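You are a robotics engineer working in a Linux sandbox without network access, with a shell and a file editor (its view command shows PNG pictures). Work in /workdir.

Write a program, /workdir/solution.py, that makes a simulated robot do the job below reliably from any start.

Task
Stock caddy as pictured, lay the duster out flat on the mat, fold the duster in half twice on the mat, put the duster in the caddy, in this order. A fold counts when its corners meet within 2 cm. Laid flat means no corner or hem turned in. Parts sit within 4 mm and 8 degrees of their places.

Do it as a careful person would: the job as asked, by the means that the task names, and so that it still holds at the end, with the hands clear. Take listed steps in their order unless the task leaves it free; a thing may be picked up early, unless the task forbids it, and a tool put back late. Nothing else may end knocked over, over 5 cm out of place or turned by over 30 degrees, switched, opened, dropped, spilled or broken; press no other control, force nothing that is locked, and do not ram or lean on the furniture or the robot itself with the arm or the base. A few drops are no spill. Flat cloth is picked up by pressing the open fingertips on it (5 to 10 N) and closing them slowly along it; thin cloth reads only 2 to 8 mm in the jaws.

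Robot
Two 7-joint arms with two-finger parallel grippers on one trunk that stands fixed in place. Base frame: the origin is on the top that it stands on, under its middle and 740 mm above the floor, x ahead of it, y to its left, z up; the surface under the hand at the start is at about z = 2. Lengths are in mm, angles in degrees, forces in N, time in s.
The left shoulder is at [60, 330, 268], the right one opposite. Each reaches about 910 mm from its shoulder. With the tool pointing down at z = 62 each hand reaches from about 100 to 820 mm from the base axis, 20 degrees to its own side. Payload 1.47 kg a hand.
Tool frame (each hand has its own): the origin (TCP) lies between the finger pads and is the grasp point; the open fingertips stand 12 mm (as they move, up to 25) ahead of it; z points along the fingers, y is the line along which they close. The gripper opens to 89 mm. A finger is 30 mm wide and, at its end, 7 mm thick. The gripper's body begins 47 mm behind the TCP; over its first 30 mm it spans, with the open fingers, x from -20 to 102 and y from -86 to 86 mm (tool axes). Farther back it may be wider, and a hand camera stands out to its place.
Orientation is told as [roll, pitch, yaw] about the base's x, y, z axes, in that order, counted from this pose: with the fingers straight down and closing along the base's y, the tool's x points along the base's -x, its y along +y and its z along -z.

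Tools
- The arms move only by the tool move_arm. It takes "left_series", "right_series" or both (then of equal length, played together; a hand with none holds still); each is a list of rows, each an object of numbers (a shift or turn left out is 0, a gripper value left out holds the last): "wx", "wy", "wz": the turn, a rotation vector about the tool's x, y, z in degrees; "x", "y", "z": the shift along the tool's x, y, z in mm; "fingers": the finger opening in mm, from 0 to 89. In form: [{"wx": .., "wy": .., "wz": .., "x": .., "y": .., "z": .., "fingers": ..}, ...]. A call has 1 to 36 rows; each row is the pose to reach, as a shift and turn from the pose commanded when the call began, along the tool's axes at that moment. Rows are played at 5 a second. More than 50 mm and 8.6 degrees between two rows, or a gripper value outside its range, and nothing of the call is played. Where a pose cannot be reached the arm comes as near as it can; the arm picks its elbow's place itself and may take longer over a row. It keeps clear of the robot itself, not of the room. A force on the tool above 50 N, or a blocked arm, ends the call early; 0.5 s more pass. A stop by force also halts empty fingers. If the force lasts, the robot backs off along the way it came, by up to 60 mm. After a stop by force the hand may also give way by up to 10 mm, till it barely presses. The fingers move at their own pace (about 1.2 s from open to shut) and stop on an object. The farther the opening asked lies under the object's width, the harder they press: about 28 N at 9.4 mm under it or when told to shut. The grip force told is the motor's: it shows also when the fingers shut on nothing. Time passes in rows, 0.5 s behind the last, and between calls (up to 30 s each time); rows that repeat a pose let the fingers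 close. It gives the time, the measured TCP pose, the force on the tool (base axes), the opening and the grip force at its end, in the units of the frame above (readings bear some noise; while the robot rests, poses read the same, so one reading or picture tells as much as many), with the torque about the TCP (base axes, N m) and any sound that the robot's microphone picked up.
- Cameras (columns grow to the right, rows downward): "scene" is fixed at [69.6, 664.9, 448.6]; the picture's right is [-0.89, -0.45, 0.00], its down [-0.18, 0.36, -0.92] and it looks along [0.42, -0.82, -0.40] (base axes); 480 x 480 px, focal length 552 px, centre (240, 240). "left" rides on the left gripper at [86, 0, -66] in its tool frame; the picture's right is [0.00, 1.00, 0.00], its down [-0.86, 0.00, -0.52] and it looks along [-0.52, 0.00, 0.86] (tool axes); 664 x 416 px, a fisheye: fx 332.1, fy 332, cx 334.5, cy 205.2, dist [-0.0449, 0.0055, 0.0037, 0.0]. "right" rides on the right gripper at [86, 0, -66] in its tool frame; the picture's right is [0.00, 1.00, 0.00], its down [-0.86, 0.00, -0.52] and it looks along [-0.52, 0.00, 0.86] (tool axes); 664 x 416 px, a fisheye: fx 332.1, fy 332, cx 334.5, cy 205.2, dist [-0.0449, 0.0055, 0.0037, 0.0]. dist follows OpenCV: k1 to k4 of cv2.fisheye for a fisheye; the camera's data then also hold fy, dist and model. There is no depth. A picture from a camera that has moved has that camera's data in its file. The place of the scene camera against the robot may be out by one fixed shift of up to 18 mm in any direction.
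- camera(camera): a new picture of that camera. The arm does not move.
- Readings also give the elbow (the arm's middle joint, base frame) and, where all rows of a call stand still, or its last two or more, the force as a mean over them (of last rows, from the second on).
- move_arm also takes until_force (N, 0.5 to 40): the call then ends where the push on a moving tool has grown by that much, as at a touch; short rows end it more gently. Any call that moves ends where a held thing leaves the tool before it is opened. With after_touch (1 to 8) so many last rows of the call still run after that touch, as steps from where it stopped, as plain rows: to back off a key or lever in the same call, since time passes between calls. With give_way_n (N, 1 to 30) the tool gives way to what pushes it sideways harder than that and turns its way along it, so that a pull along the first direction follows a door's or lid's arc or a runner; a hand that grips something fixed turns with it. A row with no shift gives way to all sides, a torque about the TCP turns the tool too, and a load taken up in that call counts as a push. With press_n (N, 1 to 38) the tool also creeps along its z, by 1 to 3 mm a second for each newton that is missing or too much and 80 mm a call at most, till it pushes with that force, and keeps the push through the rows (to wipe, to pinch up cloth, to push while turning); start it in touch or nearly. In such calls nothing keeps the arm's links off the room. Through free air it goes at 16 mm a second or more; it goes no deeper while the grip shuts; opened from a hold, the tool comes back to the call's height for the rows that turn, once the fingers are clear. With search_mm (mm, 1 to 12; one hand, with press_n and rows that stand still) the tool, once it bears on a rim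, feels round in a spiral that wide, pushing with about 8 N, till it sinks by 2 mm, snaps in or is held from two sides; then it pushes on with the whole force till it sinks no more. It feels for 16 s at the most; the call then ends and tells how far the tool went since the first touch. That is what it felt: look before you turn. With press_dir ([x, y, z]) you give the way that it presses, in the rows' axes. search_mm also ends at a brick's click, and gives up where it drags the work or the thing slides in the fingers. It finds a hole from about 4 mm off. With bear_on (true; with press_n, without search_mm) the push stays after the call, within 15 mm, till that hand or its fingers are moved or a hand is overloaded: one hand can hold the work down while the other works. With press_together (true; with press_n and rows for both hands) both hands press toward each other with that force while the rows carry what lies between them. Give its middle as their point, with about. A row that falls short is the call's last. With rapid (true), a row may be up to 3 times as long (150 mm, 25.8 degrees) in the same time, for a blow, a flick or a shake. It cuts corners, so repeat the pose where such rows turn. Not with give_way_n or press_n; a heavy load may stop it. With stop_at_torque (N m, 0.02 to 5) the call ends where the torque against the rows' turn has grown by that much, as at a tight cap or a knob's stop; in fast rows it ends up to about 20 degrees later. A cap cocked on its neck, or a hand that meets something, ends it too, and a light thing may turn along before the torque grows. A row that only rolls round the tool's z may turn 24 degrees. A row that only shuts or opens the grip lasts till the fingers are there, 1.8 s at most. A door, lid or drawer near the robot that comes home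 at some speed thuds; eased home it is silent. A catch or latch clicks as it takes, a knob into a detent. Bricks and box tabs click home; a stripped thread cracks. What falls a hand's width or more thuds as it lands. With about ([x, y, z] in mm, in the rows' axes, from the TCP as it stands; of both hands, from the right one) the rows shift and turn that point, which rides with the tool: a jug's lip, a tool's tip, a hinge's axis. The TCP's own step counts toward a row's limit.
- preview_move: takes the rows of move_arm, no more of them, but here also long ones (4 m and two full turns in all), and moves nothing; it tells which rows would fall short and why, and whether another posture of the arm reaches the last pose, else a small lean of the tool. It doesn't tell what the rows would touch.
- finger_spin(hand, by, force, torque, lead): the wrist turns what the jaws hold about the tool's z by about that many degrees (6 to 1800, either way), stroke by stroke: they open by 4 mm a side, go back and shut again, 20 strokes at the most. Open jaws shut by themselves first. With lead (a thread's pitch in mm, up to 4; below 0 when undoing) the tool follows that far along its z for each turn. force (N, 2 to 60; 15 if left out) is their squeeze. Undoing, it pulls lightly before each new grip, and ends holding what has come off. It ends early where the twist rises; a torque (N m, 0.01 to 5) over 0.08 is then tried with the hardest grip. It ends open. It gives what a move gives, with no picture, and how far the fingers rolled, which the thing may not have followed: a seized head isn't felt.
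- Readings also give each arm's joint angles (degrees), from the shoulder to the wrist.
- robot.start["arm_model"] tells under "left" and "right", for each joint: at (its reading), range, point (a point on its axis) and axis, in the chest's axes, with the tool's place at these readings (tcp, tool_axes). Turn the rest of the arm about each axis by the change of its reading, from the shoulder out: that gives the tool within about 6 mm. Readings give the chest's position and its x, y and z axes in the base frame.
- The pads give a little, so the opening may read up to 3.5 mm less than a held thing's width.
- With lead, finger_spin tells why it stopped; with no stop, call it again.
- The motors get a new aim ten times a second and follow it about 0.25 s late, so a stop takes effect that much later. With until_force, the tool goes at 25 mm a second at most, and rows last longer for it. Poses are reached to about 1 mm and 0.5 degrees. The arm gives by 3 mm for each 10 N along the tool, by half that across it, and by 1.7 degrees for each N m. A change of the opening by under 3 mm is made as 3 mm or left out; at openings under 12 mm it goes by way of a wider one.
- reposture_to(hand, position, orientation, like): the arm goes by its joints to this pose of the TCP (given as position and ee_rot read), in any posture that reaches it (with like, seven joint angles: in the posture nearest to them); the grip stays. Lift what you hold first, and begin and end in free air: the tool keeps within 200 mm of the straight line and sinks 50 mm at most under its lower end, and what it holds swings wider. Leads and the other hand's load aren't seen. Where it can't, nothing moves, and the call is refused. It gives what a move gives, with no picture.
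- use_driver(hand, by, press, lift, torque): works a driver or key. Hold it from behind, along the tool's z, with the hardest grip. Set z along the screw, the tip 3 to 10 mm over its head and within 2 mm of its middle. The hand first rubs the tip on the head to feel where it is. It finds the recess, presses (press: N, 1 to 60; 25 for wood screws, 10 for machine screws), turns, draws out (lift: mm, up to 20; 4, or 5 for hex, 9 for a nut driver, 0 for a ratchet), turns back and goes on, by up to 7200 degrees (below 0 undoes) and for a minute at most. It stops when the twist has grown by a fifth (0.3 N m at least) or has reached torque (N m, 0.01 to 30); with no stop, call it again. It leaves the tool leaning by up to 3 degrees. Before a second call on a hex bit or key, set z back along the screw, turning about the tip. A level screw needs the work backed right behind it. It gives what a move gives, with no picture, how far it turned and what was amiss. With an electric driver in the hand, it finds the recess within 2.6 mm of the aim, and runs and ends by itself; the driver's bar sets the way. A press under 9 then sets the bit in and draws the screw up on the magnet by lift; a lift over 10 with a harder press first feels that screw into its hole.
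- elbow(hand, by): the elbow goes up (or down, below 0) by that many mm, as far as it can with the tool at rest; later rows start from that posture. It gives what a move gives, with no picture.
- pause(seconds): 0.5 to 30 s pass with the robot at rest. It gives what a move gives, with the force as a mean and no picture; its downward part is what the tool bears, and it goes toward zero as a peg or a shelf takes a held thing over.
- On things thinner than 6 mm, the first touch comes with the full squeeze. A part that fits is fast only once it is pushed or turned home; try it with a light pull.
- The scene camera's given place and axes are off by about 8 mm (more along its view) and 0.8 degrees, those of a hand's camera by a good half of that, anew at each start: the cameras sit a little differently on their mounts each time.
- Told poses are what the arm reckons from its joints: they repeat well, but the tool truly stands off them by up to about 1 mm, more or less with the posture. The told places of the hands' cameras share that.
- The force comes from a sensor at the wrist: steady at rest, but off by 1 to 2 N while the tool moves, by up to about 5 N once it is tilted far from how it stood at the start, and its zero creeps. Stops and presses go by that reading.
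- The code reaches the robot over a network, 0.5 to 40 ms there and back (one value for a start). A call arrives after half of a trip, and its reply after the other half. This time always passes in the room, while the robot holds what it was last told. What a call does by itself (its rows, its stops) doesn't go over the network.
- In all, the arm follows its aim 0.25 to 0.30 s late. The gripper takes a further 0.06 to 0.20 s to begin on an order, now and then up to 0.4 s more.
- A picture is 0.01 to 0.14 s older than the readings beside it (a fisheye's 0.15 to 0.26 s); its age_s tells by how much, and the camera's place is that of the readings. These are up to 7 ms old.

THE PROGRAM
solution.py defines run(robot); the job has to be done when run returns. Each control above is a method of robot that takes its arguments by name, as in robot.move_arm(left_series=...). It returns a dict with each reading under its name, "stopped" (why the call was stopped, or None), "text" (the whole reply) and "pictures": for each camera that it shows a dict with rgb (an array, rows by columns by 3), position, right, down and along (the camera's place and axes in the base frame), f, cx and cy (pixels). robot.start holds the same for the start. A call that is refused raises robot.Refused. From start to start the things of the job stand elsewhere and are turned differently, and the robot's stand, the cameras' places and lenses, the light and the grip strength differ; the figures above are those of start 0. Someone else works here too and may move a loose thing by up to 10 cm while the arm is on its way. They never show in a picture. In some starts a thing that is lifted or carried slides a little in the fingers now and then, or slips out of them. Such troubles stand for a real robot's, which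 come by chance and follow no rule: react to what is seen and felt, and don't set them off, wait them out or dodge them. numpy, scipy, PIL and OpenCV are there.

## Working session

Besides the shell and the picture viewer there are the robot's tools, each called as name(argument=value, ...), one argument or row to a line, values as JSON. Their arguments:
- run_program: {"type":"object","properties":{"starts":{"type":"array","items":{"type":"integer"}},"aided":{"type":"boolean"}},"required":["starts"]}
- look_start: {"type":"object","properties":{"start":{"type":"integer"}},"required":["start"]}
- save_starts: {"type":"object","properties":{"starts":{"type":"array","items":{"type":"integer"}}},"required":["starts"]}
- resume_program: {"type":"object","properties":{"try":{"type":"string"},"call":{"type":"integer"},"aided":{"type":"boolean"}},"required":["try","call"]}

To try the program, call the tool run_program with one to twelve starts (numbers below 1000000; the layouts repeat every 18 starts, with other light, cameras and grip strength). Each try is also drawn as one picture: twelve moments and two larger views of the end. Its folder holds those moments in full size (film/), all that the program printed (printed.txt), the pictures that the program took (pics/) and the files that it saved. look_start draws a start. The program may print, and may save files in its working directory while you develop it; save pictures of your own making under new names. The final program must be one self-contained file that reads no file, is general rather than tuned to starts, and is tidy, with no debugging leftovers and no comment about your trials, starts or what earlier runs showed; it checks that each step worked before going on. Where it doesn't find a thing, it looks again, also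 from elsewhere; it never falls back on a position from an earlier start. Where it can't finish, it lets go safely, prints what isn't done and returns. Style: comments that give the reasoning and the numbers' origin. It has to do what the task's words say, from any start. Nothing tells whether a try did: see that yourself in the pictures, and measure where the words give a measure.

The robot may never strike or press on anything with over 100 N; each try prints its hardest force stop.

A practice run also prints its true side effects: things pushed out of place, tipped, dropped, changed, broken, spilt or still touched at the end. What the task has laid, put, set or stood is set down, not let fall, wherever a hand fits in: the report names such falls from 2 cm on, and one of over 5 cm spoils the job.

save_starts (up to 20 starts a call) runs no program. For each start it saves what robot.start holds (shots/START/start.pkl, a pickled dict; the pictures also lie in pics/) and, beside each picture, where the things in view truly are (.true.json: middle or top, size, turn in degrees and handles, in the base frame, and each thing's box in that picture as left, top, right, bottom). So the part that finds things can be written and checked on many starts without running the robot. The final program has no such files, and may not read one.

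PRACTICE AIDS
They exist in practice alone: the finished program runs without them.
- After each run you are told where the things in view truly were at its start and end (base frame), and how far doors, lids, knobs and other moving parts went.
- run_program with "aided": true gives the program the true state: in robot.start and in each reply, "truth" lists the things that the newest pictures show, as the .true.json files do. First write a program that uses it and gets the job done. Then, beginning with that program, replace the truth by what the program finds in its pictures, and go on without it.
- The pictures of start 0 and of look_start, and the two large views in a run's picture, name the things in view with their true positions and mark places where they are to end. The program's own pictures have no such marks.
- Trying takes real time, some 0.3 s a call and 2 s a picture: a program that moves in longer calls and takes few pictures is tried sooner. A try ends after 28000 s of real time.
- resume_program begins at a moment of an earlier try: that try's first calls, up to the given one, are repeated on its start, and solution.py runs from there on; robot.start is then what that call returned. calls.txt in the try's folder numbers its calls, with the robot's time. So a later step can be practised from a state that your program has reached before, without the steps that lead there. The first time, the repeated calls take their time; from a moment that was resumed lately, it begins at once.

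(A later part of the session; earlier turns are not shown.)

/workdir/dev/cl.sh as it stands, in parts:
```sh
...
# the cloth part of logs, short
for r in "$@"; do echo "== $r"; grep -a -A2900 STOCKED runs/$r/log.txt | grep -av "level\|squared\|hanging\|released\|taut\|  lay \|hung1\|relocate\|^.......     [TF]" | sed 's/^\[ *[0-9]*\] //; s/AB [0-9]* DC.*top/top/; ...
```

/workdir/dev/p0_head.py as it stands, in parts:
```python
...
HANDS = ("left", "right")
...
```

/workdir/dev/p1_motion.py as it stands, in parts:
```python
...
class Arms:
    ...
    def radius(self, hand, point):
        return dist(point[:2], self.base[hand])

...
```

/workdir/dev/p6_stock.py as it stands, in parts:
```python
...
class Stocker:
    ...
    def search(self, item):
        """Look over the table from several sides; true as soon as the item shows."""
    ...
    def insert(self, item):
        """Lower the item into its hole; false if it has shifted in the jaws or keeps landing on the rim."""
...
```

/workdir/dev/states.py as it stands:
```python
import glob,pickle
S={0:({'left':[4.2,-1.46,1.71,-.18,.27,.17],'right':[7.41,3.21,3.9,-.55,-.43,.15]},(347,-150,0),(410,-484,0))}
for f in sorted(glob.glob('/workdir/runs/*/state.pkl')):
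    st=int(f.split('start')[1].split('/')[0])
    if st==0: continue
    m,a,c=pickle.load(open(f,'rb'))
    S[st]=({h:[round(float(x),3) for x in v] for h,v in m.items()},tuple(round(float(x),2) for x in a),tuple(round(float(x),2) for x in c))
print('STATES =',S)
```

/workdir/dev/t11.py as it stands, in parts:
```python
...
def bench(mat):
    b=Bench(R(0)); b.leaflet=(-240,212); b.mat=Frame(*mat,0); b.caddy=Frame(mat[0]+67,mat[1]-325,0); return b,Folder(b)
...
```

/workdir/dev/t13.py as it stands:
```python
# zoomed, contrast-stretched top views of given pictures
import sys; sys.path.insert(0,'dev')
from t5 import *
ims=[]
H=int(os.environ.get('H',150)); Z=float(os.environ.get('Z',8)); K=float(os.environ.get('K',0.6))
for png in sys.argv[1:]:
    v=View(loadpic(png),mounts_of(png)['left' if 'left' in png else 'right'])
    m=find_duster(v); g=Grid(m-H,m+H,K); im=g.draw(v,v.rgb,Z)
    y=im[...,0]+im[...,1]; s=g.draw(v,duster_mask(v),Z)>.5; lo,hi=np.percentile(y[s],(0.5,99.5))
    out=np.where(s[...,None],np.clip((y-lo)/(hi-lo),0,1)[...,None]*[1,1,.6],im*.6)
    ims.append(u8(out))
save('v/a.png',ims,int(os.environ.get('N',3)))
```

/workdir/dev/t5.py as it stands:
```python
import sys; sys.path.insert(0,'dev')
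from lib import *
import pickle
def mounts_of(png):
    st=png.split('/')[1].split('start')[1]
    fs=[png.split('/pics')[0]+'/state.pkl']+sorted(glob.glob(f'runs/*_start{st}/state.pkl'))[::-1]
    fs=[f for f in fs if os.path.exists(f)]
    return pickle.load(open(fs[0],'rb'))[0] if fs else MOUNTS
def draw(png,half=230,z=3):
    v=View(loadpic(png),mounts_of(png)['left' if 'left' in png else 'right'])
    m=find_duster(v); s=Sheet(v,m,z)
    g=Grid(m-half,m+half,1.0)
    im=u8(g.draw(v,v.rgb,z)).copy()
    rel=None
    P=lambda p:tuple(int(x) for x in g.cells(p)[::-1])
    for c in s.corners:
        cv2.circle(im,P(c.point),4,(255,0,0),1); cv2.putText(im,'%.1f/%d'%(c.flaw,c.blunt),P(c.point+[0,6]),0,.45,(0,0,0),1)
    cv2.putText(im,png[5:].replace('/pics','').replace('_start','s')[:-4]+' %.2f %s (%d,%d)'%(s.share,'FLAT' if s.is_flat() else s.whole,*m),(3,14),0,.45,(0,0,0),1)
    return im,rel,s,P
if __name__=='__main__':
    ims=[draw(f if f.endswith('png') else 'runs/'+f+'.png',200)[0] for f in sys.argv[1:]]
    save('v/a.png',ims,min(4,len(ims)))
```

```bash
cd /workdir; ls runs | tr '\n' ' ' | sed 's/_start/s/g'; echo; for f in dev/c1[0-9].py dev/c2[01].py; do echo "#$f"; grep -v "^def drive\|resumed" $f | grep -i "pinch\|open" | cut -c1-170 | head -4; done
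```

```text
002s1 003s0 004s0 005s0 005s1 005s9 006s0 006s1 006s12 006s2 006s3 006s4 006s8 006s9 007s0 008s0 008s4 009s0 010s0 011s0 012s0 013s0 014s0 015s0 016s0 017s0 018s0 019s0 020s0 021s0 022s0 023s0 024s0 025s0 026s0 027s0 028s0 029s0 030s0 031s0 032s0 033s0 034s0 035s0 036s0 037s0 038s0 039s0 040s0 041s0 042s0 043s0 044s1 044s9 045s1 046s9 047s2 047s4 047s7 047s8 048s2 048s4 048s7 048s8 049s10 049s11 049s12 049s3 049s4 049s5 049s6 049s9 050s5 051s11 052s11 053s11 054s0 054s2 054s4 054s6 054s8 054s9 055s4 056s4 057s4 058s4 059s1 059s10 059s11 059s12 059s13 059s2 059s3 059s5 059s6 059s7 059s8 059s9 
#dev/c10.py
    f.pinch(G)
    a.set_fingers(HANDS,20); dus(a,'opened')
#dev/c11.py
    if not f.pinch(G,45): b.look("left","right"); return
    a.set_fingers(HANDS,20); dus(a,'opened')
#dev/c12.py
    log(tag,'t %.1f'%r['t'],'z',r[h+'_position'][2],'rot',r[h+'_ee_rot'],'Ftool',F@ax,'Ttool(mNm)',1000*T@ax,'open',r[h+'_opening'],r[h+'_finger_force'])
    a.press([h],[{'fingers':float(x),'z':0.01*k} for k,x in enumerate([30,27,24,21,18,15,12,6,0,0,0])],7); tq(a,h,'pinch',z); log(own(a)-o)
#dev/c13.py
#dev/c14.py
#dev/c15.py
#dev/c16.py
#dev/c17.py
    if not f.pinch({h:Pose([405,-120,SHUT_Z+2],-180)},45): b.look(h); return
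    a.set_fingers([h],20); pw(a,'opened')
#dev/c18.py
    o=own(a); log(tag,'t %.0f'%a.reading['t'],o.astype(int).tolist(),'AB %.0f DC %.0f AD %.0f BC %.0f AC %.0f BD %.0f'%tuple(dist(o[i],o[j]) for i,j in ((0,3),(1,2),(0,1)
    if not f.pinch({h:Pose([400,-120,SHUT_Z-4],-180)},80): b.look(h); return
    a.set_fingers([h],25); pw(a,'opened')
#dev/c19.py
    o=own(a); log(tag,'t %.0f'%a.reading['t'],o.astype(int).tolist(),'AB %.0f DC %.0f AD %.0f BC %.0f AC %.0f BD %.0f'%tuple(dist(o[i],o[j]) for i,j in ((0,3),(1,2),(0,1)
    if not f.pinch({h:Pose([400,-120,SHUT_Z-4],-180)},70): b.look(h); return
#dev/c20.py
    if not f.pinch({h:Pose([X,Y,SHUT_Z],-180)},48): b.look(h); return
    a.set_fingers([h],25); pw(a,'opened')
#dev/c21.py
    a.set_fingers([h],30); pw(a,'opened')
    a.set_fingers([h],25); pw(a,'opened')
```

```bash
cd /workdir; for r in 039 040 041 042 043; do echo "== $r $(grep -o 'pinch({h[^)]*)},[0-9]*' runs/${r}_start0/solution.py | tail -1)"; cat runs/${r}_start0/log.txt | sed 's/^\[ *[0-9]*\] //; s/AB [0-9]* DC.*top/top/; s/, /,/g' | grep -a "\[\[" | cut -c1-120 | head -9; done; grep -a "pinched\|LOOK\|opened" runs/054_start0/log.txt | tail -5 | cut -c1-150
```

```text
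== 039 pinch({h:Pose([400,-120,SHUT_Z-4],-180)},80
 t=444 own [[348,-236,7],[354,-33,2],[357,-4,7],[348,-216,4]] open 0.4 top 36.0 
z60 t 445 [[348,-236,7],[354,-33,2],[348,-12,12],[346,-212,4]] top 66.0 open 88.4 10.1
z110 t 447 [[350,-235,8],[354,-34,2],[332,-75,4],[336,-155,6]] top 113.0 open 88.4 10.1
z185 t 450 [[393,-210,3],[418,-60,2],[356,-114,44],[345,-136,67]] top 189.0 open 88.4 10.1
down t 455 [[422,-179,2],[424,-44,2],[357,-100,2],[347,-152,5]] top 55.0 open 88.4 10.1
opened t 457 [[422,-179,2],[424,-44,2],[357,-98,2],[347,-151,4]] top 55.0 open 88.4 25.2
up t 458 [[422,-179,2],[424,-44,2],[356,-98,2],[348,-151,5]] top 55.0 open 88.4 25.2
LOOK area 0.26 t=474 own [[422,-179,2],[424,-44,2],[356,-98,2],[348,-151,5]] open 0.24 top 55.0 
== 040 pinch({h:Pose([400,-120,SHUT_Z-4],-180)},70
 t=447 own [[349,-236,8],[354,-31,2],[356,-1,3],[344,-217,2]] open 0.41 top 36.0 
wait t 449 [[349,-236,8],[354,-31,2],[356,-1,3],[344,-217,2]] top 36.0 open 88.4 9.7 26.4 [0.4 0.  0.7]
16 t 451 [[348,-240,7],[353,-30,2],[356,2,4],[344,-220,3]] top 35.0 open 88.4 16.0 0.1 [-0.1 -0.1  0.8]
regrip t 452 [[348,-239,7],[353,-30,2],[355,-1,6],[345,-218,3]] top 36.0 open 88.4 10.1 26.5 [-0.1 -0.2  0.2]
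24 t 455 [[348,-243,7],[353,-30,2],[355,2,3],[344,-224,3]] top 35.0 open 88.4 23.5 0.1 [ 0.1 -0.1  0.1]
regrip higher t 457 [[348,-242,7],[353,-30,2],[355,2,4],[345,-222,4]] top 37.0 open 88.4 10.1 27.9 [-0.1 -0.6 -0.1]
regrip nearer edge t 466 [[339,-232,7],[353,-30,2],[345,-7,11],[337,-214,3]] top 44.0 open 88.4 4.0 9.4 [-0.2 -0.6  1.2]
regrip leant t 471 [[344,-225,7],[353,-30,2],[345,-9,9],[344,-204,3]] top 36.0 open 88.4 7.1 22.0 [-0.3 -0.1  0.2]
lift t 474 [[338,-205,5],[353,-52,2],[343,-31,11],[339,-185,3]] top 84.0 open 88.4 6.7 22.0 [-0.1 -0.5  0. ]
== 041 pinch({h:Pose([X,-120,SHUT_Z-2],-180)},55
 t=445 own [[339,-244,7],[350,-16,2],[340,3,11],[337,-223,3]] open 0.45 top 28.0 
regrip leant t 449 [[340,-247,7],[348,-20,2],[337,-2,11],[337,-227,3]] top 25.0 0.45 open 88.4 9.2
regrip leant t 454 [[337,-243,7],[346,-16,2],[337,4,13],[335,-222,3]] top 25.0 0.45 open 88.4 9.2
regrip leant t 458 [[337,-247,7],[346,-20,2],[335,-3,11],[335,-228,3]] top 23.0 0.46 open 88.4 10.5
lift t 461 [[337,-247,7],[346,-20,2],[322,-29,10],[330,-203,2]] top 80.0 0.43 open 88.4 9.7
top t 464 [[338,-248,5],[346,-20,2],[332,-117,40],[332,-138,55]] top 175.0 0.27 open 88.4 9.7
down t 481 [[364,-246,8],[346,-19,2],[292,-85,2],[316,-95,3]] top 55.0 0.28 open 88.4 9.7
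opened t 483 [[364,-245,8],[346,-19,2],[292,-84,2],[316,-94,2]] top 56.0 0.28 open 88.4 24.8
up t 484 [[364,-245,8],[346,-19,2],[292,-84,2],[316,-94,2]] top 56.0 0.28 open 88.4 24.8
== 042 pinch({h:Pose([X,Y,SHUT_Z],-180)},48
 t=448 own [[344,-249,7],[350,-21,2],[345,2,10],[342,-227,4]] open 0.43 top 32.0 
lift t 451 [[336,-219,6],[346,-51,2],[337,-32,9],[335,-197,4]] top 88.0 0.34 open 88.4 3.6
top t 466 [[335,-120,19],[354,-112,63],[333,-99,63],[336,-126,44]] top 180.0 0.09 open 88.4 3.6
down t 470 [[299,-72,2],[315,-107,6],[297,-102,21],[300,-104,2]] top 37.0 0.24 open 88.4 3.6
opened t 472 [[299,-72,2],[315,-107,6],[297,-100,21],[300,-104,3]] top 32.0 0.25 open 88.4 24.8
up t 474 [[299,-72,2],[315,-107,6],[297,-100,21],[300,-104,3]] top 27.0 0.26 open 88.4 24.8
LOOK area 0.27 t=478 own [[299,-72,2],[315,-107,6],[297,-100,21],[300,-104,3]] open 0.26 top 27.0 
== 043 
start t 471 [[299,-72,2],[315,-107,6],[297,-101,21],[300,-104,2]] top 37.0 0.24 open 88.4 3.6
bent t 486 [[301,-75,2],[316,-111,6],[300,-105,19],[302,-105,3]] top 36.0 0.23 open 88.4 4.0
opened t 488 [[300,-73,2],[316,-108,6],[297,-100,19],[301,-103,3]] top 31.0 0.25 open 88.4 30.0
up t 490 [[300,-72,2],[316,-107,6],[297,-99,20],[302,-102,3]] top 29.0 0.26 open 88.4 30.0
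down t 492 [[300,-72,2],[316,-107,6],[297,-99,20],[302,-102,3]] top 29.0 0.26 open 88.4 44.7
shut t 497 [[301,-72,2],[316,-107,6],[298,-102,18],[302,-102,3]] top 28.0 0.25 open 88.4 3.1
lift t 500 [[301,-87,2],[318,-125,11],[299,-112,13],[304,-117,3]] top 120.0 0.15 open 88.4 3.1
over t 517 [[202,-365,46],[224,-369,88],[206,-356,85],[214,-375,62]] top 205.0 0.09 open 88.4 3.1
down t 520 [[203,-405,5],[225,-446,8],[203,-436,16],[214,-436,5]] top 31.0 0.25 open 88.4 3.1
[1562] LOOK 0.97 t 497 [[492,0,2],[495,-269,3],[219,-282,2],[220,-5,2]] AB 272 DC 276 AD 269 BC 277 AC 392 BD 381 top 9 0.97 open 88.4 0.0
[1687] pinched [2.3, 2.3] t 532 [[478,-1,2],[478,-274,3],[233,-281,2],[236,-6,2]] AB 242 DC 245 AD 273 BC 275 AC 372 BD 361 top 20 0.88 open 2.3 2.3
[1807] LOOK 0.49 t 551 [[330,0,4],[328,-272,2],[326,-280,2],[328,-3,5]] AB 4 DC 8 AD 272 BC 277 AC 280 BD 269 top 11 0.51 open 88.4 22.5
[1895] pinched [4.4] t 574 [[327,-17,4],[325,-254,2],[310,-248,2],[322,-32,4]] AB 16 DC 16 AD 237 BC 216 AC 232 BD 222 top 29 0.44 open 88.4 4.4
[1985] LOOK 0.27 t 596 [[263,-115,4],[284,-130,2],[239,-155,7],[257,-131,6]] AB 17 DC 52 AD 26 BC 30 AC 47 BD 27 top 31 0.27 open 88.4 30.0
```

```bash
cd /workdir; cat > dev/looks.py <<'E'
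# picture file of the LOOK at given times: looks.py run t1 t2 ...
import sys,re,glob
run=sys.argv[1]; C=[l for l in open(f'runs/{run}/calls.txt') if 'camera' in l]
out=[]
for t in sys.argv[2:]:
    best=min(C,key=lambda l:abs(float(re.search(r'([\d.]+) s',l)[1])-float(t)))
    n=int(best.split()[0].strip(':.')); f=[p for p in glob.glob(f'runs/{run}/pics/*.png') if abs(int(p.split('/')[-1].split('_')[0])-n)<=0]
    out+=f[:1]
print(*out)
E
grep camera runs/059_start9/calls.txt | tail -2; ls runs/059_start9/pics | tail -3
```

```text
497 1093.8 s camera
527 1166.4 s camera
552_left.png
583_left.json
583_left.png
```

```bash
cd /workdir; cat > dev/looks.py <<'E'
# picture file of the LOOK at given times: looks.py run t1 t2 ...
import sys,re,glob
run=sys.argv[1]; C=[float(l.split()[1]) for l in open(f'runs/{run}/calls.txt') if 'camera' in l]
P=sorted(glob.glob(f'runs/{run}/pics/*.png'),key=lambda p:int(p.split('/')[-1].split('_')[0]))[-len(C):]
print(*[P[min(range(len(C)),key=lambda k:abs(C[k]-float(t)))] for t in sys.argv[2:]])
E
H=175 K=1.05 Z=3 N=4 python3 dev/t13.py $(python3 dev/looks.py 059_start9 429 570 597 806) $(python3 dev/looks.py 059_start7 1371 1473) $(python3 dev/looks.py 059_start13 968) $(python3 dev/looks.py 059_start6 450)  $(python3 dev/looks.py 059_start8 548) $(python3 dev/looks.py 059_start12 934 1027 1916); grep -a -A1 "LOOK.* t \(1371\|1473\) " runs/059_start7/log.txt | cut -c1-150;  grep -a -A1 "LOOK.* t \(934\|1027\|1916\) " runs/059_start12/log.txt | cut -c1-110
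```

```text
[3837] LOOK 0.98 t 1371 [[193,-157,5],[212,119,1],[481,102,1],[459,-156,2]] AB 266 DC 270 AD 277 BC 259 AC 387 BD 370 top 8 0.99 open 88.8 0.0
[3837]     False [253. 264. 270. 274.] [16. 12.  8.  1.] 9.5 .SSS [338. -26.  -3.] [276. 273.] [0.5, 0.5, 1.2, 1.3]
--
[3996] LOOK 0.98 t 1473 [[196,-115,5],[201,163,1],[478,158,1],[460,-103,2]] AB 264 DC 277 AD 278 BC 262 AC 393 BD 371 top 8 0.99 open 88.8 0.0
[3996]     False [254. 271. 272. 273.] [19.  4.  4.  2.] 10.6 .SSS [335.  21.  -1.] [276. 274.] [0.2, 0.4, 0.7, 1.3]
[2820] LOOK 0.90 t 934 [[448,-76,2],[517,-336,3],[259,-359,13],[195,-155,15]] AB 265 DC 259 AD 269 BC 214 AC 3
[2820]     False [262. 263. 226. 264.] [ 7.  4. 11. 34.] 28.1 SSSS [ 352. -242.   15.] [272. 264.] [0.8, 0.9, 
--
[3010] LOOK 0.96 t 1027 [[490,-27,1],[525,-298,3],[253,-314,3],[222,-70,15]] AB 272 DC 272 AD 273 BC 246 AC 37
[3010]     False [267. 268. 253. 272.] [ 5.  4. 10. 13.] 9.6 SSSS [ 369. -183.    8.] [278. 268.] [0.3, 0.5, 0
--
[4992] LOOK 0.97 t 1916 [[519,-322,2],[278,-249,2],[262,-28,1],[535,-49,11]] AB 274 DC 222 AD 252 BC 274 AC 39
[4992]     False [270. 270. 228. 275.] [ 4.  4.  7. 43.] 26.0 SSS. [ 389. -176.   -4.] [276. 273.] [0.3, 0.5, 
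```

View /workdir/v/a.png

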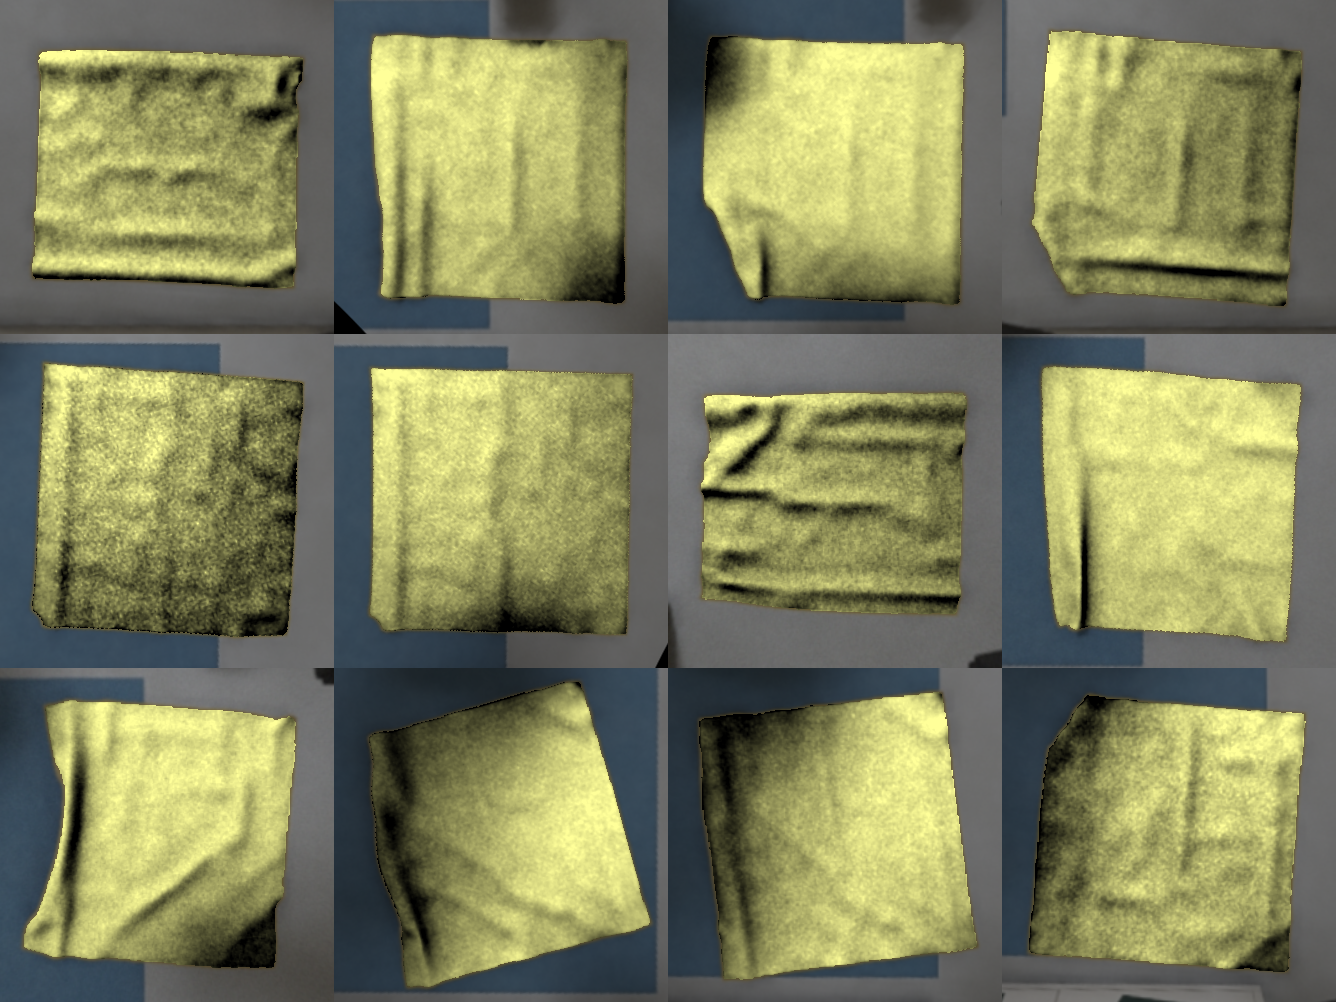

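```bash
cd /workdir; sed -n '/def stow(/,$p' dev/old_q1.txt | grep -v DBG | head -32; for s in 0 6 8 9; do echo "== $s"; grep -a -A40 FOLDED2 runs/054_start$s/log.txt | grep -av "False\|True\|squared\|reloc" | sed 's/^\[ *[0-9]*\] //; s/AB [0-9]* DC.*top/top/; s/, /,/g' | cut -c1-130 | head -7; done
```

```text
    def stow(self, handle):
        """Take the folded duster by its fold and lay it in the caddy's tray; gives the sight of it there."""
        arms = self.arms
        self.bench.park("left")
        self.bench.relocate_caddy()
        plan = self.best(self.stow_plans(handle), 25.0)
        if not plan:
            raise Trouble("there is no room to lay the duster in the caddy")
        stations = plan()
        self.bench.move("right", handle.at_z(CLEAR_Z), CLEAR_Z, fingers=45.0)
        arms.square_up("right")
        arms.go("right", handle, step=20.0)
        self.shut(["right"], 45.0)
        self.carry(stations[1:2], step=15.0)
        self.carry(stations[2:4], step=22.0)
        arms.call("pause", seconds=1.0)
        self.carry(stations[4:], step=18.0)
        arms.set_fingers(["right"], 25.0)
        end = arms.aim["right"]
        arms.go("right", end.moved(-40 * end.axes[:, 2]), end.at_z(190.0))
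        return self.look(self.bench.caddy.world(TRAY_MIDDLE), 330.0, PACK_Z + 4)

    def shut(self, hands, opening):
        self.arms.call("move_arm", **{h + "_series": closing_rows(opening, 6.0) for h in hands})


== 0
FOLDED2 595.5 [151.64 147.03]
STOW [{'r': ([322,-211,37],-179,array([-0.,-0.]))},{'r': ([264,-382,215],-179,array([-0.,-0.]))},{'r': ([265,-545,42],-179,array([
regripped t 614 [[263,-115,4],[284,-130,2],[239,-155,7],[257,-130,6]] top 31 0.28 open 88.4 0.0
CRASH Traceback (most recent call last):
  File "solution.py",line 2098,in run
    try: drive(robot)
         ~~~~~^^^^^^^
== 6
FOLDED2 886.3 [140.12 145.88]
STOW [{'r': ([324,-309,37],-180,array([-0., 0.]))},{'r': ([266,-480,215],-180,array([-0., 0.]))},{'r': ([265,-643,42],-180,array([
regripped t 924 [[277,-216,6],[254,-246,5],[263,-213,4],[274,-207,4]] top 25 0.25 open 88.9 1.9
hanging t 934 [[217,-480,93],[227,-480,33],[333,-603,5],[325,-480,11]] top 198 0.18 open 88.9 1.9
LOOK 0.24 t 945 [[215,-551,6],[226,-526,5],[333,-602,5],[327,-484,5]] top 77 0.25 open 88.9 88.9
STOWED 944.9 [153.72 175.94] [4.89 8.54]
== 8
== 9
```

```bash
cd /workdir; grep -a -n "putty" runs/059_start13/log.txt | sed 's/^\([0-9]*\):\[ *[0-9]*\]/\1/' | cut -c1-140 | sed -n 1,16p; python3 - <<'E'
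import sys; sys.path.insert(0,'dev')
from t11 import *
b,f=bench((347,-150)); a=b.arms
p=np.array([462,329,70.]); print([ (h,a.radius(h,p)) for h in HANDS])
E
grep -a "plan\|see key\|Frame" runs/059_start11/log.txt | cut -c1-150 | tail -8
```

```text
40 plan putty pot right -160 room 16 False
41   see putty pot 0.34 [-1.   0.4] 
42 plan putty pot right -160 room 16 False
43   see putty pot 0.33 [-0.8  0.1] 
44 plan putty pot right -160 room 16 False
45   see putty pot 0.34 [-1.1  0.4] 
46 plan putty pot right -160 room 16 False
47   see putty pot 0.34 [-0.9  0.3] 
48 plan putty pot right -160 room 16 False
49   see putty pot 0.34 [-0.9  0.2] 
50 plan putty pot right -160 room 15 False
51   see putty pot 0.35 [-1.   0.1] 
52 TROUBLE the putty pot is not where it seems to be
53 plan putty pot right -160 room 16 False
54   see putty pot 0.34 [-1.1  0.6] 
55 plan putty pot right -160 room 16 False
[('left', 402.0012437791704), ('right', 771.935878166056)]
[ 217]   see keyboard brush 0.46 [ 239.9 -124.2] 
[ 217] plan air blower right -100 room 44 False
[ 222] plan air blower right -100 room 44 True
[ 260] plan putty pot left 250 room 26 False
[ 269]   see keyboard brush 0.33 [ 274.7 -130.5] 
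[ 269] plan putty pot left 250 room 26 True
[ 296] plan putty pot right -240 room 110 False
[ 308] plan putty pot right -240 room 111 True
```

```bash
cd /workdir && ls dev && wc -l dev/p[0-9]_*.py dev/q[0-9]_*.py dev/dbg.py dev/d2.py && cat dev/mk.sh && cat dev/d2.py && cat dev/dbg.py
```

```text
base0.py
c1.py
c10.py
c11.py
c12.py
c13.py
c14.py
c15.py
c16.py
c17.py
c18.py
c19.py
c2.py
c20.py
c21.py
c3.py
c4.py
c5.py
c6.py
c7.py
c8.py
c9.py
cl.sh
cs.py
d1.py
d2.py
d3.py
d4.py
dbg.py
e1.py
e2.py
e3.py
e4.py
e5.py
e6.py
f2.py
geo.py
lib.py
looks.py
mk.sh
mont.py
old_p8.txt
old_p9.txt
old_p9b.txt
old_p9c.txt
old_q0.txt
old_q1.txt
p0_head.py
p1_motion.py
p2_view.py
p3_fix.py
p4_items.py
p5_bench.py
p6_stock.py
p7_sheet.py
p8_hands.py
p9_lay.py
q0_flat.py
q1_fold.py
rep.sh
states.py
t1.py
t10.py
t11.py
t12.py
t13.py
t2.py
t3.py
t4.py
t5.py
t6.py
t7.py
t8.py
t9.py
zoom.py
    64 dev/p0_head.py
   247 dev/p1_motion.py
   159 dev/p2_view.py
   147 dev/p3_fix.py
   173 dev/p4_items.py
   162 dev/p5_bench.py
   334 dev/p6_stock.py
   124 dev/p7_sheet.py
   224 dev/p8_hands.py
   228 dev/p9_lay.py
   122 dev/q0_flat.py
   147 dev/q1_fold.py
    40 dev/dbg.py
     9 dev/d2.py
  2180 total
#!/bin/sh
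# development build: all parts, the logging helpers and a driver
cd /workdir; python3 dev/states.py > /tmp/states.py; cat dev/p[0-9]_*.py dev/q[0-9]_*.py dev/dbg.py /tmp/states.py "$@" > solution.py 2>/dev/null; python3 -m py_compile solution.py && date
def drive(robot):
    b=Bench(robot); a=b.arms
    views=b.survey(); log('t',b.arms.reading['t'],b.mat,b.caddy,b.leaflet)
    pickle.dump((b.mounts,tuple(b.mat),tuple(b.caddy)),open('state.pkl','wb'))
    mid=find_duster(views[0])
    Stocker(b,views).stock()
    log('STOCKED',a.reading['t']); f=Folder(b)
    f.put_away(np.array(mid,float)); log('DONE',a.reading['t'])
    for h in HANDS: b.park(h)
import json, time, pickle
T0=time.time()
def log(*a):
    with open('log.txt','a') as f: print('[%4.0f]'%(time.time()-T0),*a,file=f)
def truth(arms,n):
    r=None
    for t in arms.reading.get('truth',[]):
        if t['name']==n: r=t
    return r
def show(arms,h,tag=''):
    L=arms.reading; log(tag,'t=%.1f'%L['t'],h,L[h+'_position'],L[h+'_ee_rot'],'F',L[h+'_force'],'open',L[h+'_opening'],L[h+'_finger_force'],'q',[int(v) for v in L[h+'_joint angles']],arms.stopped or '')
def dus(arms,tag=''):
    d=truth(arms,'duster')
    if d: log(tag,'t=%.0f'%arms.reading['t'],'own',[[int(v) for v in c] for c in d['own_corners']],'open',d['lies_open'],'top',d['top_z'],{k:v for k,v in d.items() if k not in('name','own_corners','corners','lies_open','top_z','box','centre')} or '')
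np.set_printoptions(precision=2,suppress=True,linewidth=250,legacy='1.25')
def resumed(robot,start):
    if 'arm_model' not in robot.start:
        robot.start['arm_model']={'left':{'point':[[60,330,0]]},'right':{'point':[[60,-330,0]]}}
    b=Bench(robot); m,mat,caddy=STATES[start]
    for h in HANDS: b.mounts[h][:]=m[h]
    b.leaflet=(-240,212); b.mat=Frame(*mat); b.caddy=Frame(*caddy)
    return b
def own(arms): return np.array(truth(arms,'duster')['own_corners'])
def pw(a,tag):
    d=truth(a,'duster')
    if not d: return log(tag,'t %.0f'%a.reading['t'],'open',a.opening('left'),a.opening('right'))
    o=own(a); log(tag,'t %.0f'%a.reading['t'],str(o.astype(int).tolist()).replace(' ',''),'AB %.0f DC %.0f AD %.0f BC %.0f AC %.0f BD %.0f'%tuple(dist(o[i],o[j]) for i,j in ((0,3),(1,2),(0,1),(3,2),(0,2),(3,1))),'top %d'%d['top_z'],d['lies_open'],'open',a.opening('left'),a.opening('right'))
def logitem(arms,item,s):
    t=truth(arms,item.name)
    if s.score>0.3 and t:
        e=(s.foot+s.axis*item.height/2-t['centre'])[:2]
        if s.score<0.5 or s.axis[2]<.5 or np.abs(e).max()>2.5: log('  see',item.name,'%.2f'%s.score,e.round(1),'LYING' if s.axis[2]<.5 else '')
    elif s.score>0.3: log('  see',item.name,'%.2f'%s.score,s.foot.round(),'LYING' if s.axis[2]<.5 else '')
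def run(robot):
    import traceback
    try: drive(robot)
    except Exception: log('CRASH',traceback.format_exc()[-900:])
def near(a,p):
    if not truth(a,'duster'): return ''
    d=np.linalg.norm(own(a)[:,:2]-p[:2],axis=1); return ' '.join('%s%d'%('ADCB'[k],d[k]) for k in np.argsort(d) if d[k]<60)
```

```bash
cd /workdir && cat dev/p0_*.py dev/p1_*.py
```

```text
"""Stock the cleaning caddy, lay the duster flat, fold it twice and put it in the caddy.

Lengths are in mm, angles in degrees, forces in N, all in the base frame.
"""
from collections import namedtuple
from functools import cache, partial
from itertools import permutations, product

import cv2
import numpy as np
from scipy import ndimage
from scipy.optimize import least_squares, minimize
from scipy.spatial.transform import Rotation

HANDS = ("left", "right")
UP = np.array([0.0, 0.0, 1.0])


class Trouble(Exception):
    """A step that did not work out."""


def other(hand):
    return "left" if hand == "right" else "right"


def unit(v):
    v = np.asarray(v, float)
    return v / (np.linalg.norm(v, axis=-1, keepdims=True) + 1e-12)


def dist(a, b):
    return float(np.linalg.norm(np.subtract(a, b)))


def heading(v):
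    return float(np.degrees(np.arctan2(v[1], v[0])))


def bearing(angle):
    """The level unit vector with that heading."""
    return np.array([np.cos(np.radians(angle)), np.sin(np.radians(angle))])


def leftward(v):
    """A level vector turned by a quarter turn to the left."""
    v = np.asarray(v, float)
    return np.stack([-v[..., 1], v[..., 0]], -1)


def wrap(angle, about=0.0, period=360.0):
    return about + (angle - about + period / 2) % period - period / 2


def at_height(xy, z):
    xy = np.asarray(xy, float)[..., :2]
    return np.concatenate([xy, np.broadcast_to(z, xy.shape[:-1])[..., None]], -1)


def turn(vector):
    """The rotation matrix of a rotation vector in degrees."""
    return Rotation.from_rotvec(np.asarray(vector, float), degrees=True).as_matrix()


# ---------------------------------------------------------------------------------------------
# Poses and motion
# ---------------------------------------------------------------------------------------------

TOOL_DOWN = np.diag([-1.0, 1.0, -1.0])    # the tool's axes at roll = pitch = yaw = 0
CAMERA_AT = np.array([86.0, 0.0, -66.0])  # a hand camera in its tool frame
CAMERA_TILT = 31.0                        # it looks this far across the tool's z
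ROW_TURN = 8.0                            # a row may turn 8.6 degrees
WRIST_RANGE = 165.0                       # the last joint ends at 175 degrees
OPEN = 89.0
# From the arm model: the sixth joint lies 247 mm behind the TCP and 76 mm aside, toward the base,
# and the elbow's range lets it be 139 to 648 mm from the shoulder.
WRIST_BEHIND, WRIST_OFFSET, STRETCH = 247.0, 76.0, (135.0, 640.0)
SHOULDER_Z, UPPER_ARM, FOREARM = 268.0, 298.0, 351.0


class Pose(namedtuple("Pose", "position yaw lean")):
    """A tool pose: fingers down, turned by yaw, then leant by a level rotation vector."""

    def __new__(cls, position, yaw, lean=(0.0, 0.0)):
        return super().__new__(cls, np.array(position, float), float(yaw), np.array(lean, float))

    @property
    def axes(self):
        return turn([*self.lean, 0.0]) @ turn([0.0, 0.0, self.yaw]) @ TOOL_DOWN

    @classmethod
    def from_axes(cls, position, axes):
        pivot = np.cross(-UP, axes[:, 2])
        angle = np.degrees(np.arctan2(np.linalg.norm(pivot), -axes[2, 2]))
        lean = angle * unit(pivot)
        return cls(position, heading(-(turn(-lean) @ axes)[:, 0]), lean[:2])

    def moved(self, shift):
        return Pose(self.position + shift, self.yaw, self.lean)

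    def at(self, position):
        return Pose(position, self.yaw, self.lean)

    def at_z(self, z):
        return self.at(at_height(self.position, z))

    def toward(self, other, share):
        return Pose(*(a + share * (b - a) for a, b in zip(self, other)))


def lean_toward(direction, angle):
    """The lean that makes the fingers point that far toward a level direction."""
    return -angle * leftward(unit(np.asarray(direction)[:2]))


def camera_pose(camera, yaw, tilt=CAMERA_TILT):
    """The tool pose that puts its camera at a point; with the full tilt it looks straight down."""
    pose = Pose(camera, yaw, lean_toward(bearing(yaw), -tilt))
    return pose.moved(-pose.axes @ CAMERA_AT)


def tip_reach(opening):
    """How far the fingertips stand ahead of the TCP: 12 when open, 25 when shut, along an arc."""
    return float(np.interp(opening, [0, 20, 40, 60, 75, 89], [25.0, 24.5, 23.0, 20.0, 16.5, 12.0]))


class Arms:
    """Both arms, driven by absolute poses; keeps the newest readings."""

    def __init__(self, robot):
        self.robot = robot
        self.reading = dict(robot.start)
        self.stopped = None
        self.base = {h: np.array(robot.start["arm_model"][h]["point"][0][:2]) for h in HANDS}
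        self.aim = {h: self.pose(h) for h in HANDS}  # the pose last commanded, which rows count from

    def call(self, control, **arguments):
        try:
            reply = getattr(self.robot, control)(**arguments)
        except self.robot.Refused as why:
            raise Trouble(f"{control} was refused: {why}") from None
        self.reading.update(reply)
        self.stopped = reply["stopped"]
        return reply

    def opening(self, hand):
        return self.reading[hand + "_opening"]

    def squeeze(self, hand):
        return self.reading[hand + "_finger_force"]

    def force(self, hand):
        return np.array(self.reading[hand + "_force"])

    def torque(self, hand):
        return np.array(self.reading[hand + "_ft_torque"])

    def radius(self, hand, point):
        return dist(point[:2], self.base[hand])

    def mid_yaw(self, hand, point):
        """The yaw that has the last joint in mid-range: the camera faces away from the arm's base."""
        return heading(point[:2] - self.base[hand]) + (180.0 if hand == "left" else -180.0)

    def wrist(self, hand, point, yaw):
        """About how far from its middle the last joint stands at such a pose."""
        return abs(wrap(yaw - self.mid_yaw(hand, np.asarray(point))))

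    def stretch(self, hand, pose):
        """How far the upright arm's sixth joint is from its shoulder."""
        flange = pose.position - WRIST_BEHIND * pose.axes[:, 2]
        return float(np.hypot(self.radius(hand, flange) - WRIST_OFFSET, flange[2] - SHOULDER_Z))

    def ease(self, hand, pose):
        """How far a pose is from the limits of the upright arm, in mm or degrees; below 0 it is beyond one."""
        flange, stretch = pose.position - WRIST_BEHIND * pose.axes[:, 2], self.stretch(hand, pose)
        return min(self.radius(hand, flange) - 160, stretch - STRETCH[0], STRETCH[1] - stretch,
                   WRIST_RANGE - self.wrist(hand, flange, pose.yaw))

    def drawn_in(self, hand, pose):
        """The pose, moved toward the arm's base as far as it takes to reach it at its height."""
        inward = at_height(unit(self.base[hand] - pose.position[:2]), 0.0)
        while self.stretch(hand, pose) > STRETCH[1] and self.radius(hand, pose.position) > 400:
            pose = pose.moved(3 * inward)
        return pose

    def spheres(self, hand, pose):
        """Middles and radii of spheres round the upright arm; the joints' housings stand out sideways."""
        shoulder = at_height(self.base[hand], SHOULDER_Z)
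        flange = pose.position - WRIST_BEHIND * pose.axes[:, 2]
        outward = at_height(unit((flange - shoulder)[:2]), 0.0)
        wrist = flange - WRIST_OFFSET * unit(outward - pose.axes[:, 2] * (outward @ pose.axes[:, 2]))
        stretch, line = dist(wrist, shoulder), unit(wrist - shoulder)
        along = np.clip((stretch ** 2 + UPPER_ARM ** 2 - FOREARM ** 2) / (2 * stretch), -UPPER_ARM, UPPER_ARM)
        elbow = shoulder + along * line + np.sqrt(UPPER_ARM ** 2 - along ** 2) * np.cross(line, np.cross(UP, outward))
        middles = [*np.linspace(shoulder, shoulder - UP * 200, 3), *np.linspace(shoulder, elbow, 4)[1:],
                   *np.linspace(elbow, wrist, 5)[1:], *np.linspace(flange, pose.position, 4),
                   *(pose.position + pose.axes @ part for part in (CAMERA_AT, (0, 45, -50), (0, -45, -50)))]
        return np.array(middles), np.array([140, 65, 65, 100, 100, 110, 70, 70, 70, 90, 55, 55, 55, 30, 35, 40, 40])

    def gap(self, **poses):
        """The room between the arms, with the hands at these poses or else where they are."""
        (a, ra), (b, rb) = (self.spheres(h, poses.get(h, self.aim[h])) for h in HANDS)
        return float((np.linalg.norm(a[:, None] - b, axis=2) - ra[:, None] - rb).min())

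    def pose(self, hand):
        """The measured pose. Its yaw counts whole turns, so that no move winds past the wrist's stop."""
        axes = Rotation.from_euler("xyz", self.reading[hand + "_ee_rot"], degrees=True).as_matrix()
        pose = Pose.from_axes(self.reading[hand + "_position"], axes @ TOOL_DOWN)
        joint = self.reading[hand + "_joint angles"][6] * (1 if hand == "left" else -1)
        return Pose(pose.position, wrap(pose.yaw, self.mid_yaw(hand, pose.position) + joint), pose.lean)

    def unwound(self, hand, pose):
        return Pose(pose.position, wrap(pose.yaw, self.mid_yaw(hand, pose.position)), pose.lean)

    def rows(self, hand, poses, fingers=None):
        now = self.aim[hand]
        back = now.axes.T
        rows = []
        for pose in poses:
            shift = back @ (pose.position - now.position)
            twist = Rotation.from_matrix(back @ pose.axes).as_rotvec(degrees=True)
            row = dict(zip(("x", "y", "z", "wx", "wy", "wz"), map(float, (*shift, *twist))))
            rows.append(row if fingers is None else dict(row, fingers=float(fingers)))
        return rows

    def follow(self, paths, step=45.0, fingers=None, **options):
        """Move through way poses, {hand: [pose, ...]}, `step` mm a row; two hands keep in step."""
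        tracks = {h: [self.aim[h]] for h in paths}
        for goals in zip(*paths.values()):
            legs = {h: (tracks[h][-1], self.unwound(h, goal)) for h, goal in zip(paths, goals)}
            count = int(np.ceil(max(max(
                dist(a.position, b.position) / step,
                np.hypot(b.yaw - a.yaw, dist(a.lean, b.lean) * 1.1) / ROW_TURN, 0.01)
                for a, b in legs.values())))
            for h, (a, b) in legs.items():
                tracks[h] += [a.toward(b, k / count) for k in range(1, count + 1)]
        tracks = {h: track[1:] for h, track in tracks.items()}
        while True:
            # A call has 36 rows at most, and its turn must stay under half a revolution.
            count = min(36, *(len(track) for track in tracks.values()))
            while any(abs(track[count - 1].yaw - track[0].yaw) > 150 for track in tracks.values()):
                count -= 1
            series = {h + "_series": self.rows(h, track[:count], fingers) for h, track in tracks.items()}
            self.call("move_arm", **series, **options)
            ends = {h: track[count - 1] for h, track in tracks.items()}
            tracks = {h: track[count:] for h, track in tracks.items()}
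            self.track_aims(ends)
            if self.stopped or any(self.missed(h, end) for h, end in ends.items()):
                return False
            if not any(tracks.values()):
                return True

    def track_aims(self, goals):
        """The arm ends up to 1 mm beside its aim, at random; so trust the goal, unless it gave up on it."""
        for hand, goal in goals.items():
            now = self.pose(hand)
            goal = Pose(goal.position, wrap(goal.yaw, now.yaw), goal.lean)
            off = self.stopped or dist(now.position, goal.position) > 4 or self.missed(hand, goal)
            self.aim[hand] = goal.toward(now, 1.0 if off else 0.2)

    def missed(self, hand, goal):
        now = self.pose(hand)
        twist = np.degrees(Rotation.from_matrix(now.axes.T @ goal.axes).magnitude())
        return dist(now.position, goal.position) > 8 or twist > 4

    def go(self, hand, *poses, **options):
        self.go_both({hand: poses}, **options)

    def go_both(self, paths, **options):
        if not self.follow(paths, **options):
            raise Trouble(f"{' and '.join(paths)} hand did not arrive: {self.stopped or 'out of reach'}")

    def can_reach(self, hand, *poses):
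        """Ask the robot whether the way through these poses is open to the arm."""
        track = [self.aim[hand]]
        for pose in poses:
            a, b = track[-1], self.unwound(hand, pose)
            count = int(abs(b.yaw - a.yaw) // 60) + 1
            track += [a.toward(b, k / count) for k in range(1, count + 1)]
        reply = self.robot.preview_move(**{hand + "_series": self.rows(hand, track[1:])})
        return "fall short" not in reply["text"]

    def square_up(self, hand, tolerance=30.0):
        """Undo the elbow's drift, which brings joints to their stops and swings the wrist toward the other arm."""
        joints, pose = self.reading[hand + "_joint angles"], self.aim[hand]
        if max(abs(joints[2]), abs(joints[4])) > tolerance:
            side = 1 if hand == "left" else -1
            upright = [-side * heading(pose.position[:2] - self.base[hand]), 0.0, 0.0, joints[3], 0.0, joints[5],
                       side * (pose.yaw - self.mid_yaw(hand, pose.position))]
            angles = Rotation.from_matrix(pose.axes @ TOOL_DOWN).as_euler("xyz", degrees=True)
            t=self.reading['t']  #DBG
            try:
                self.call("reposture_to", hand=hand, position=pose.position.tolist(), orientation=angles.tolist(),
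                          like=[float(angle) for angle in upright])
            except Trouble as why:
                log(why)  #DBG
                return
            show(self,hand,'squared from %s in %.1f'%(np.round(joints),self.reading['t']-t))  #DBG
            self.track_aims({hand: pose})

    def set_fingers(self, hands, opening, **options):
        self.call("move_arm", **{h + "_series": [{"fingers": float(opening)}] for h in hands}, **options)

    def press(self, rows, force, **options):
        """Play rows, {hand: [row, ...]}, while the tools press along their z; they end where that took them."""
        reply = self.call("move_arm", **{h + "_series": rows[h] for h in rows}, press_n=force, **options)
        self.aim.update({h: self.pose(h) for h in rows})
        return reply
```

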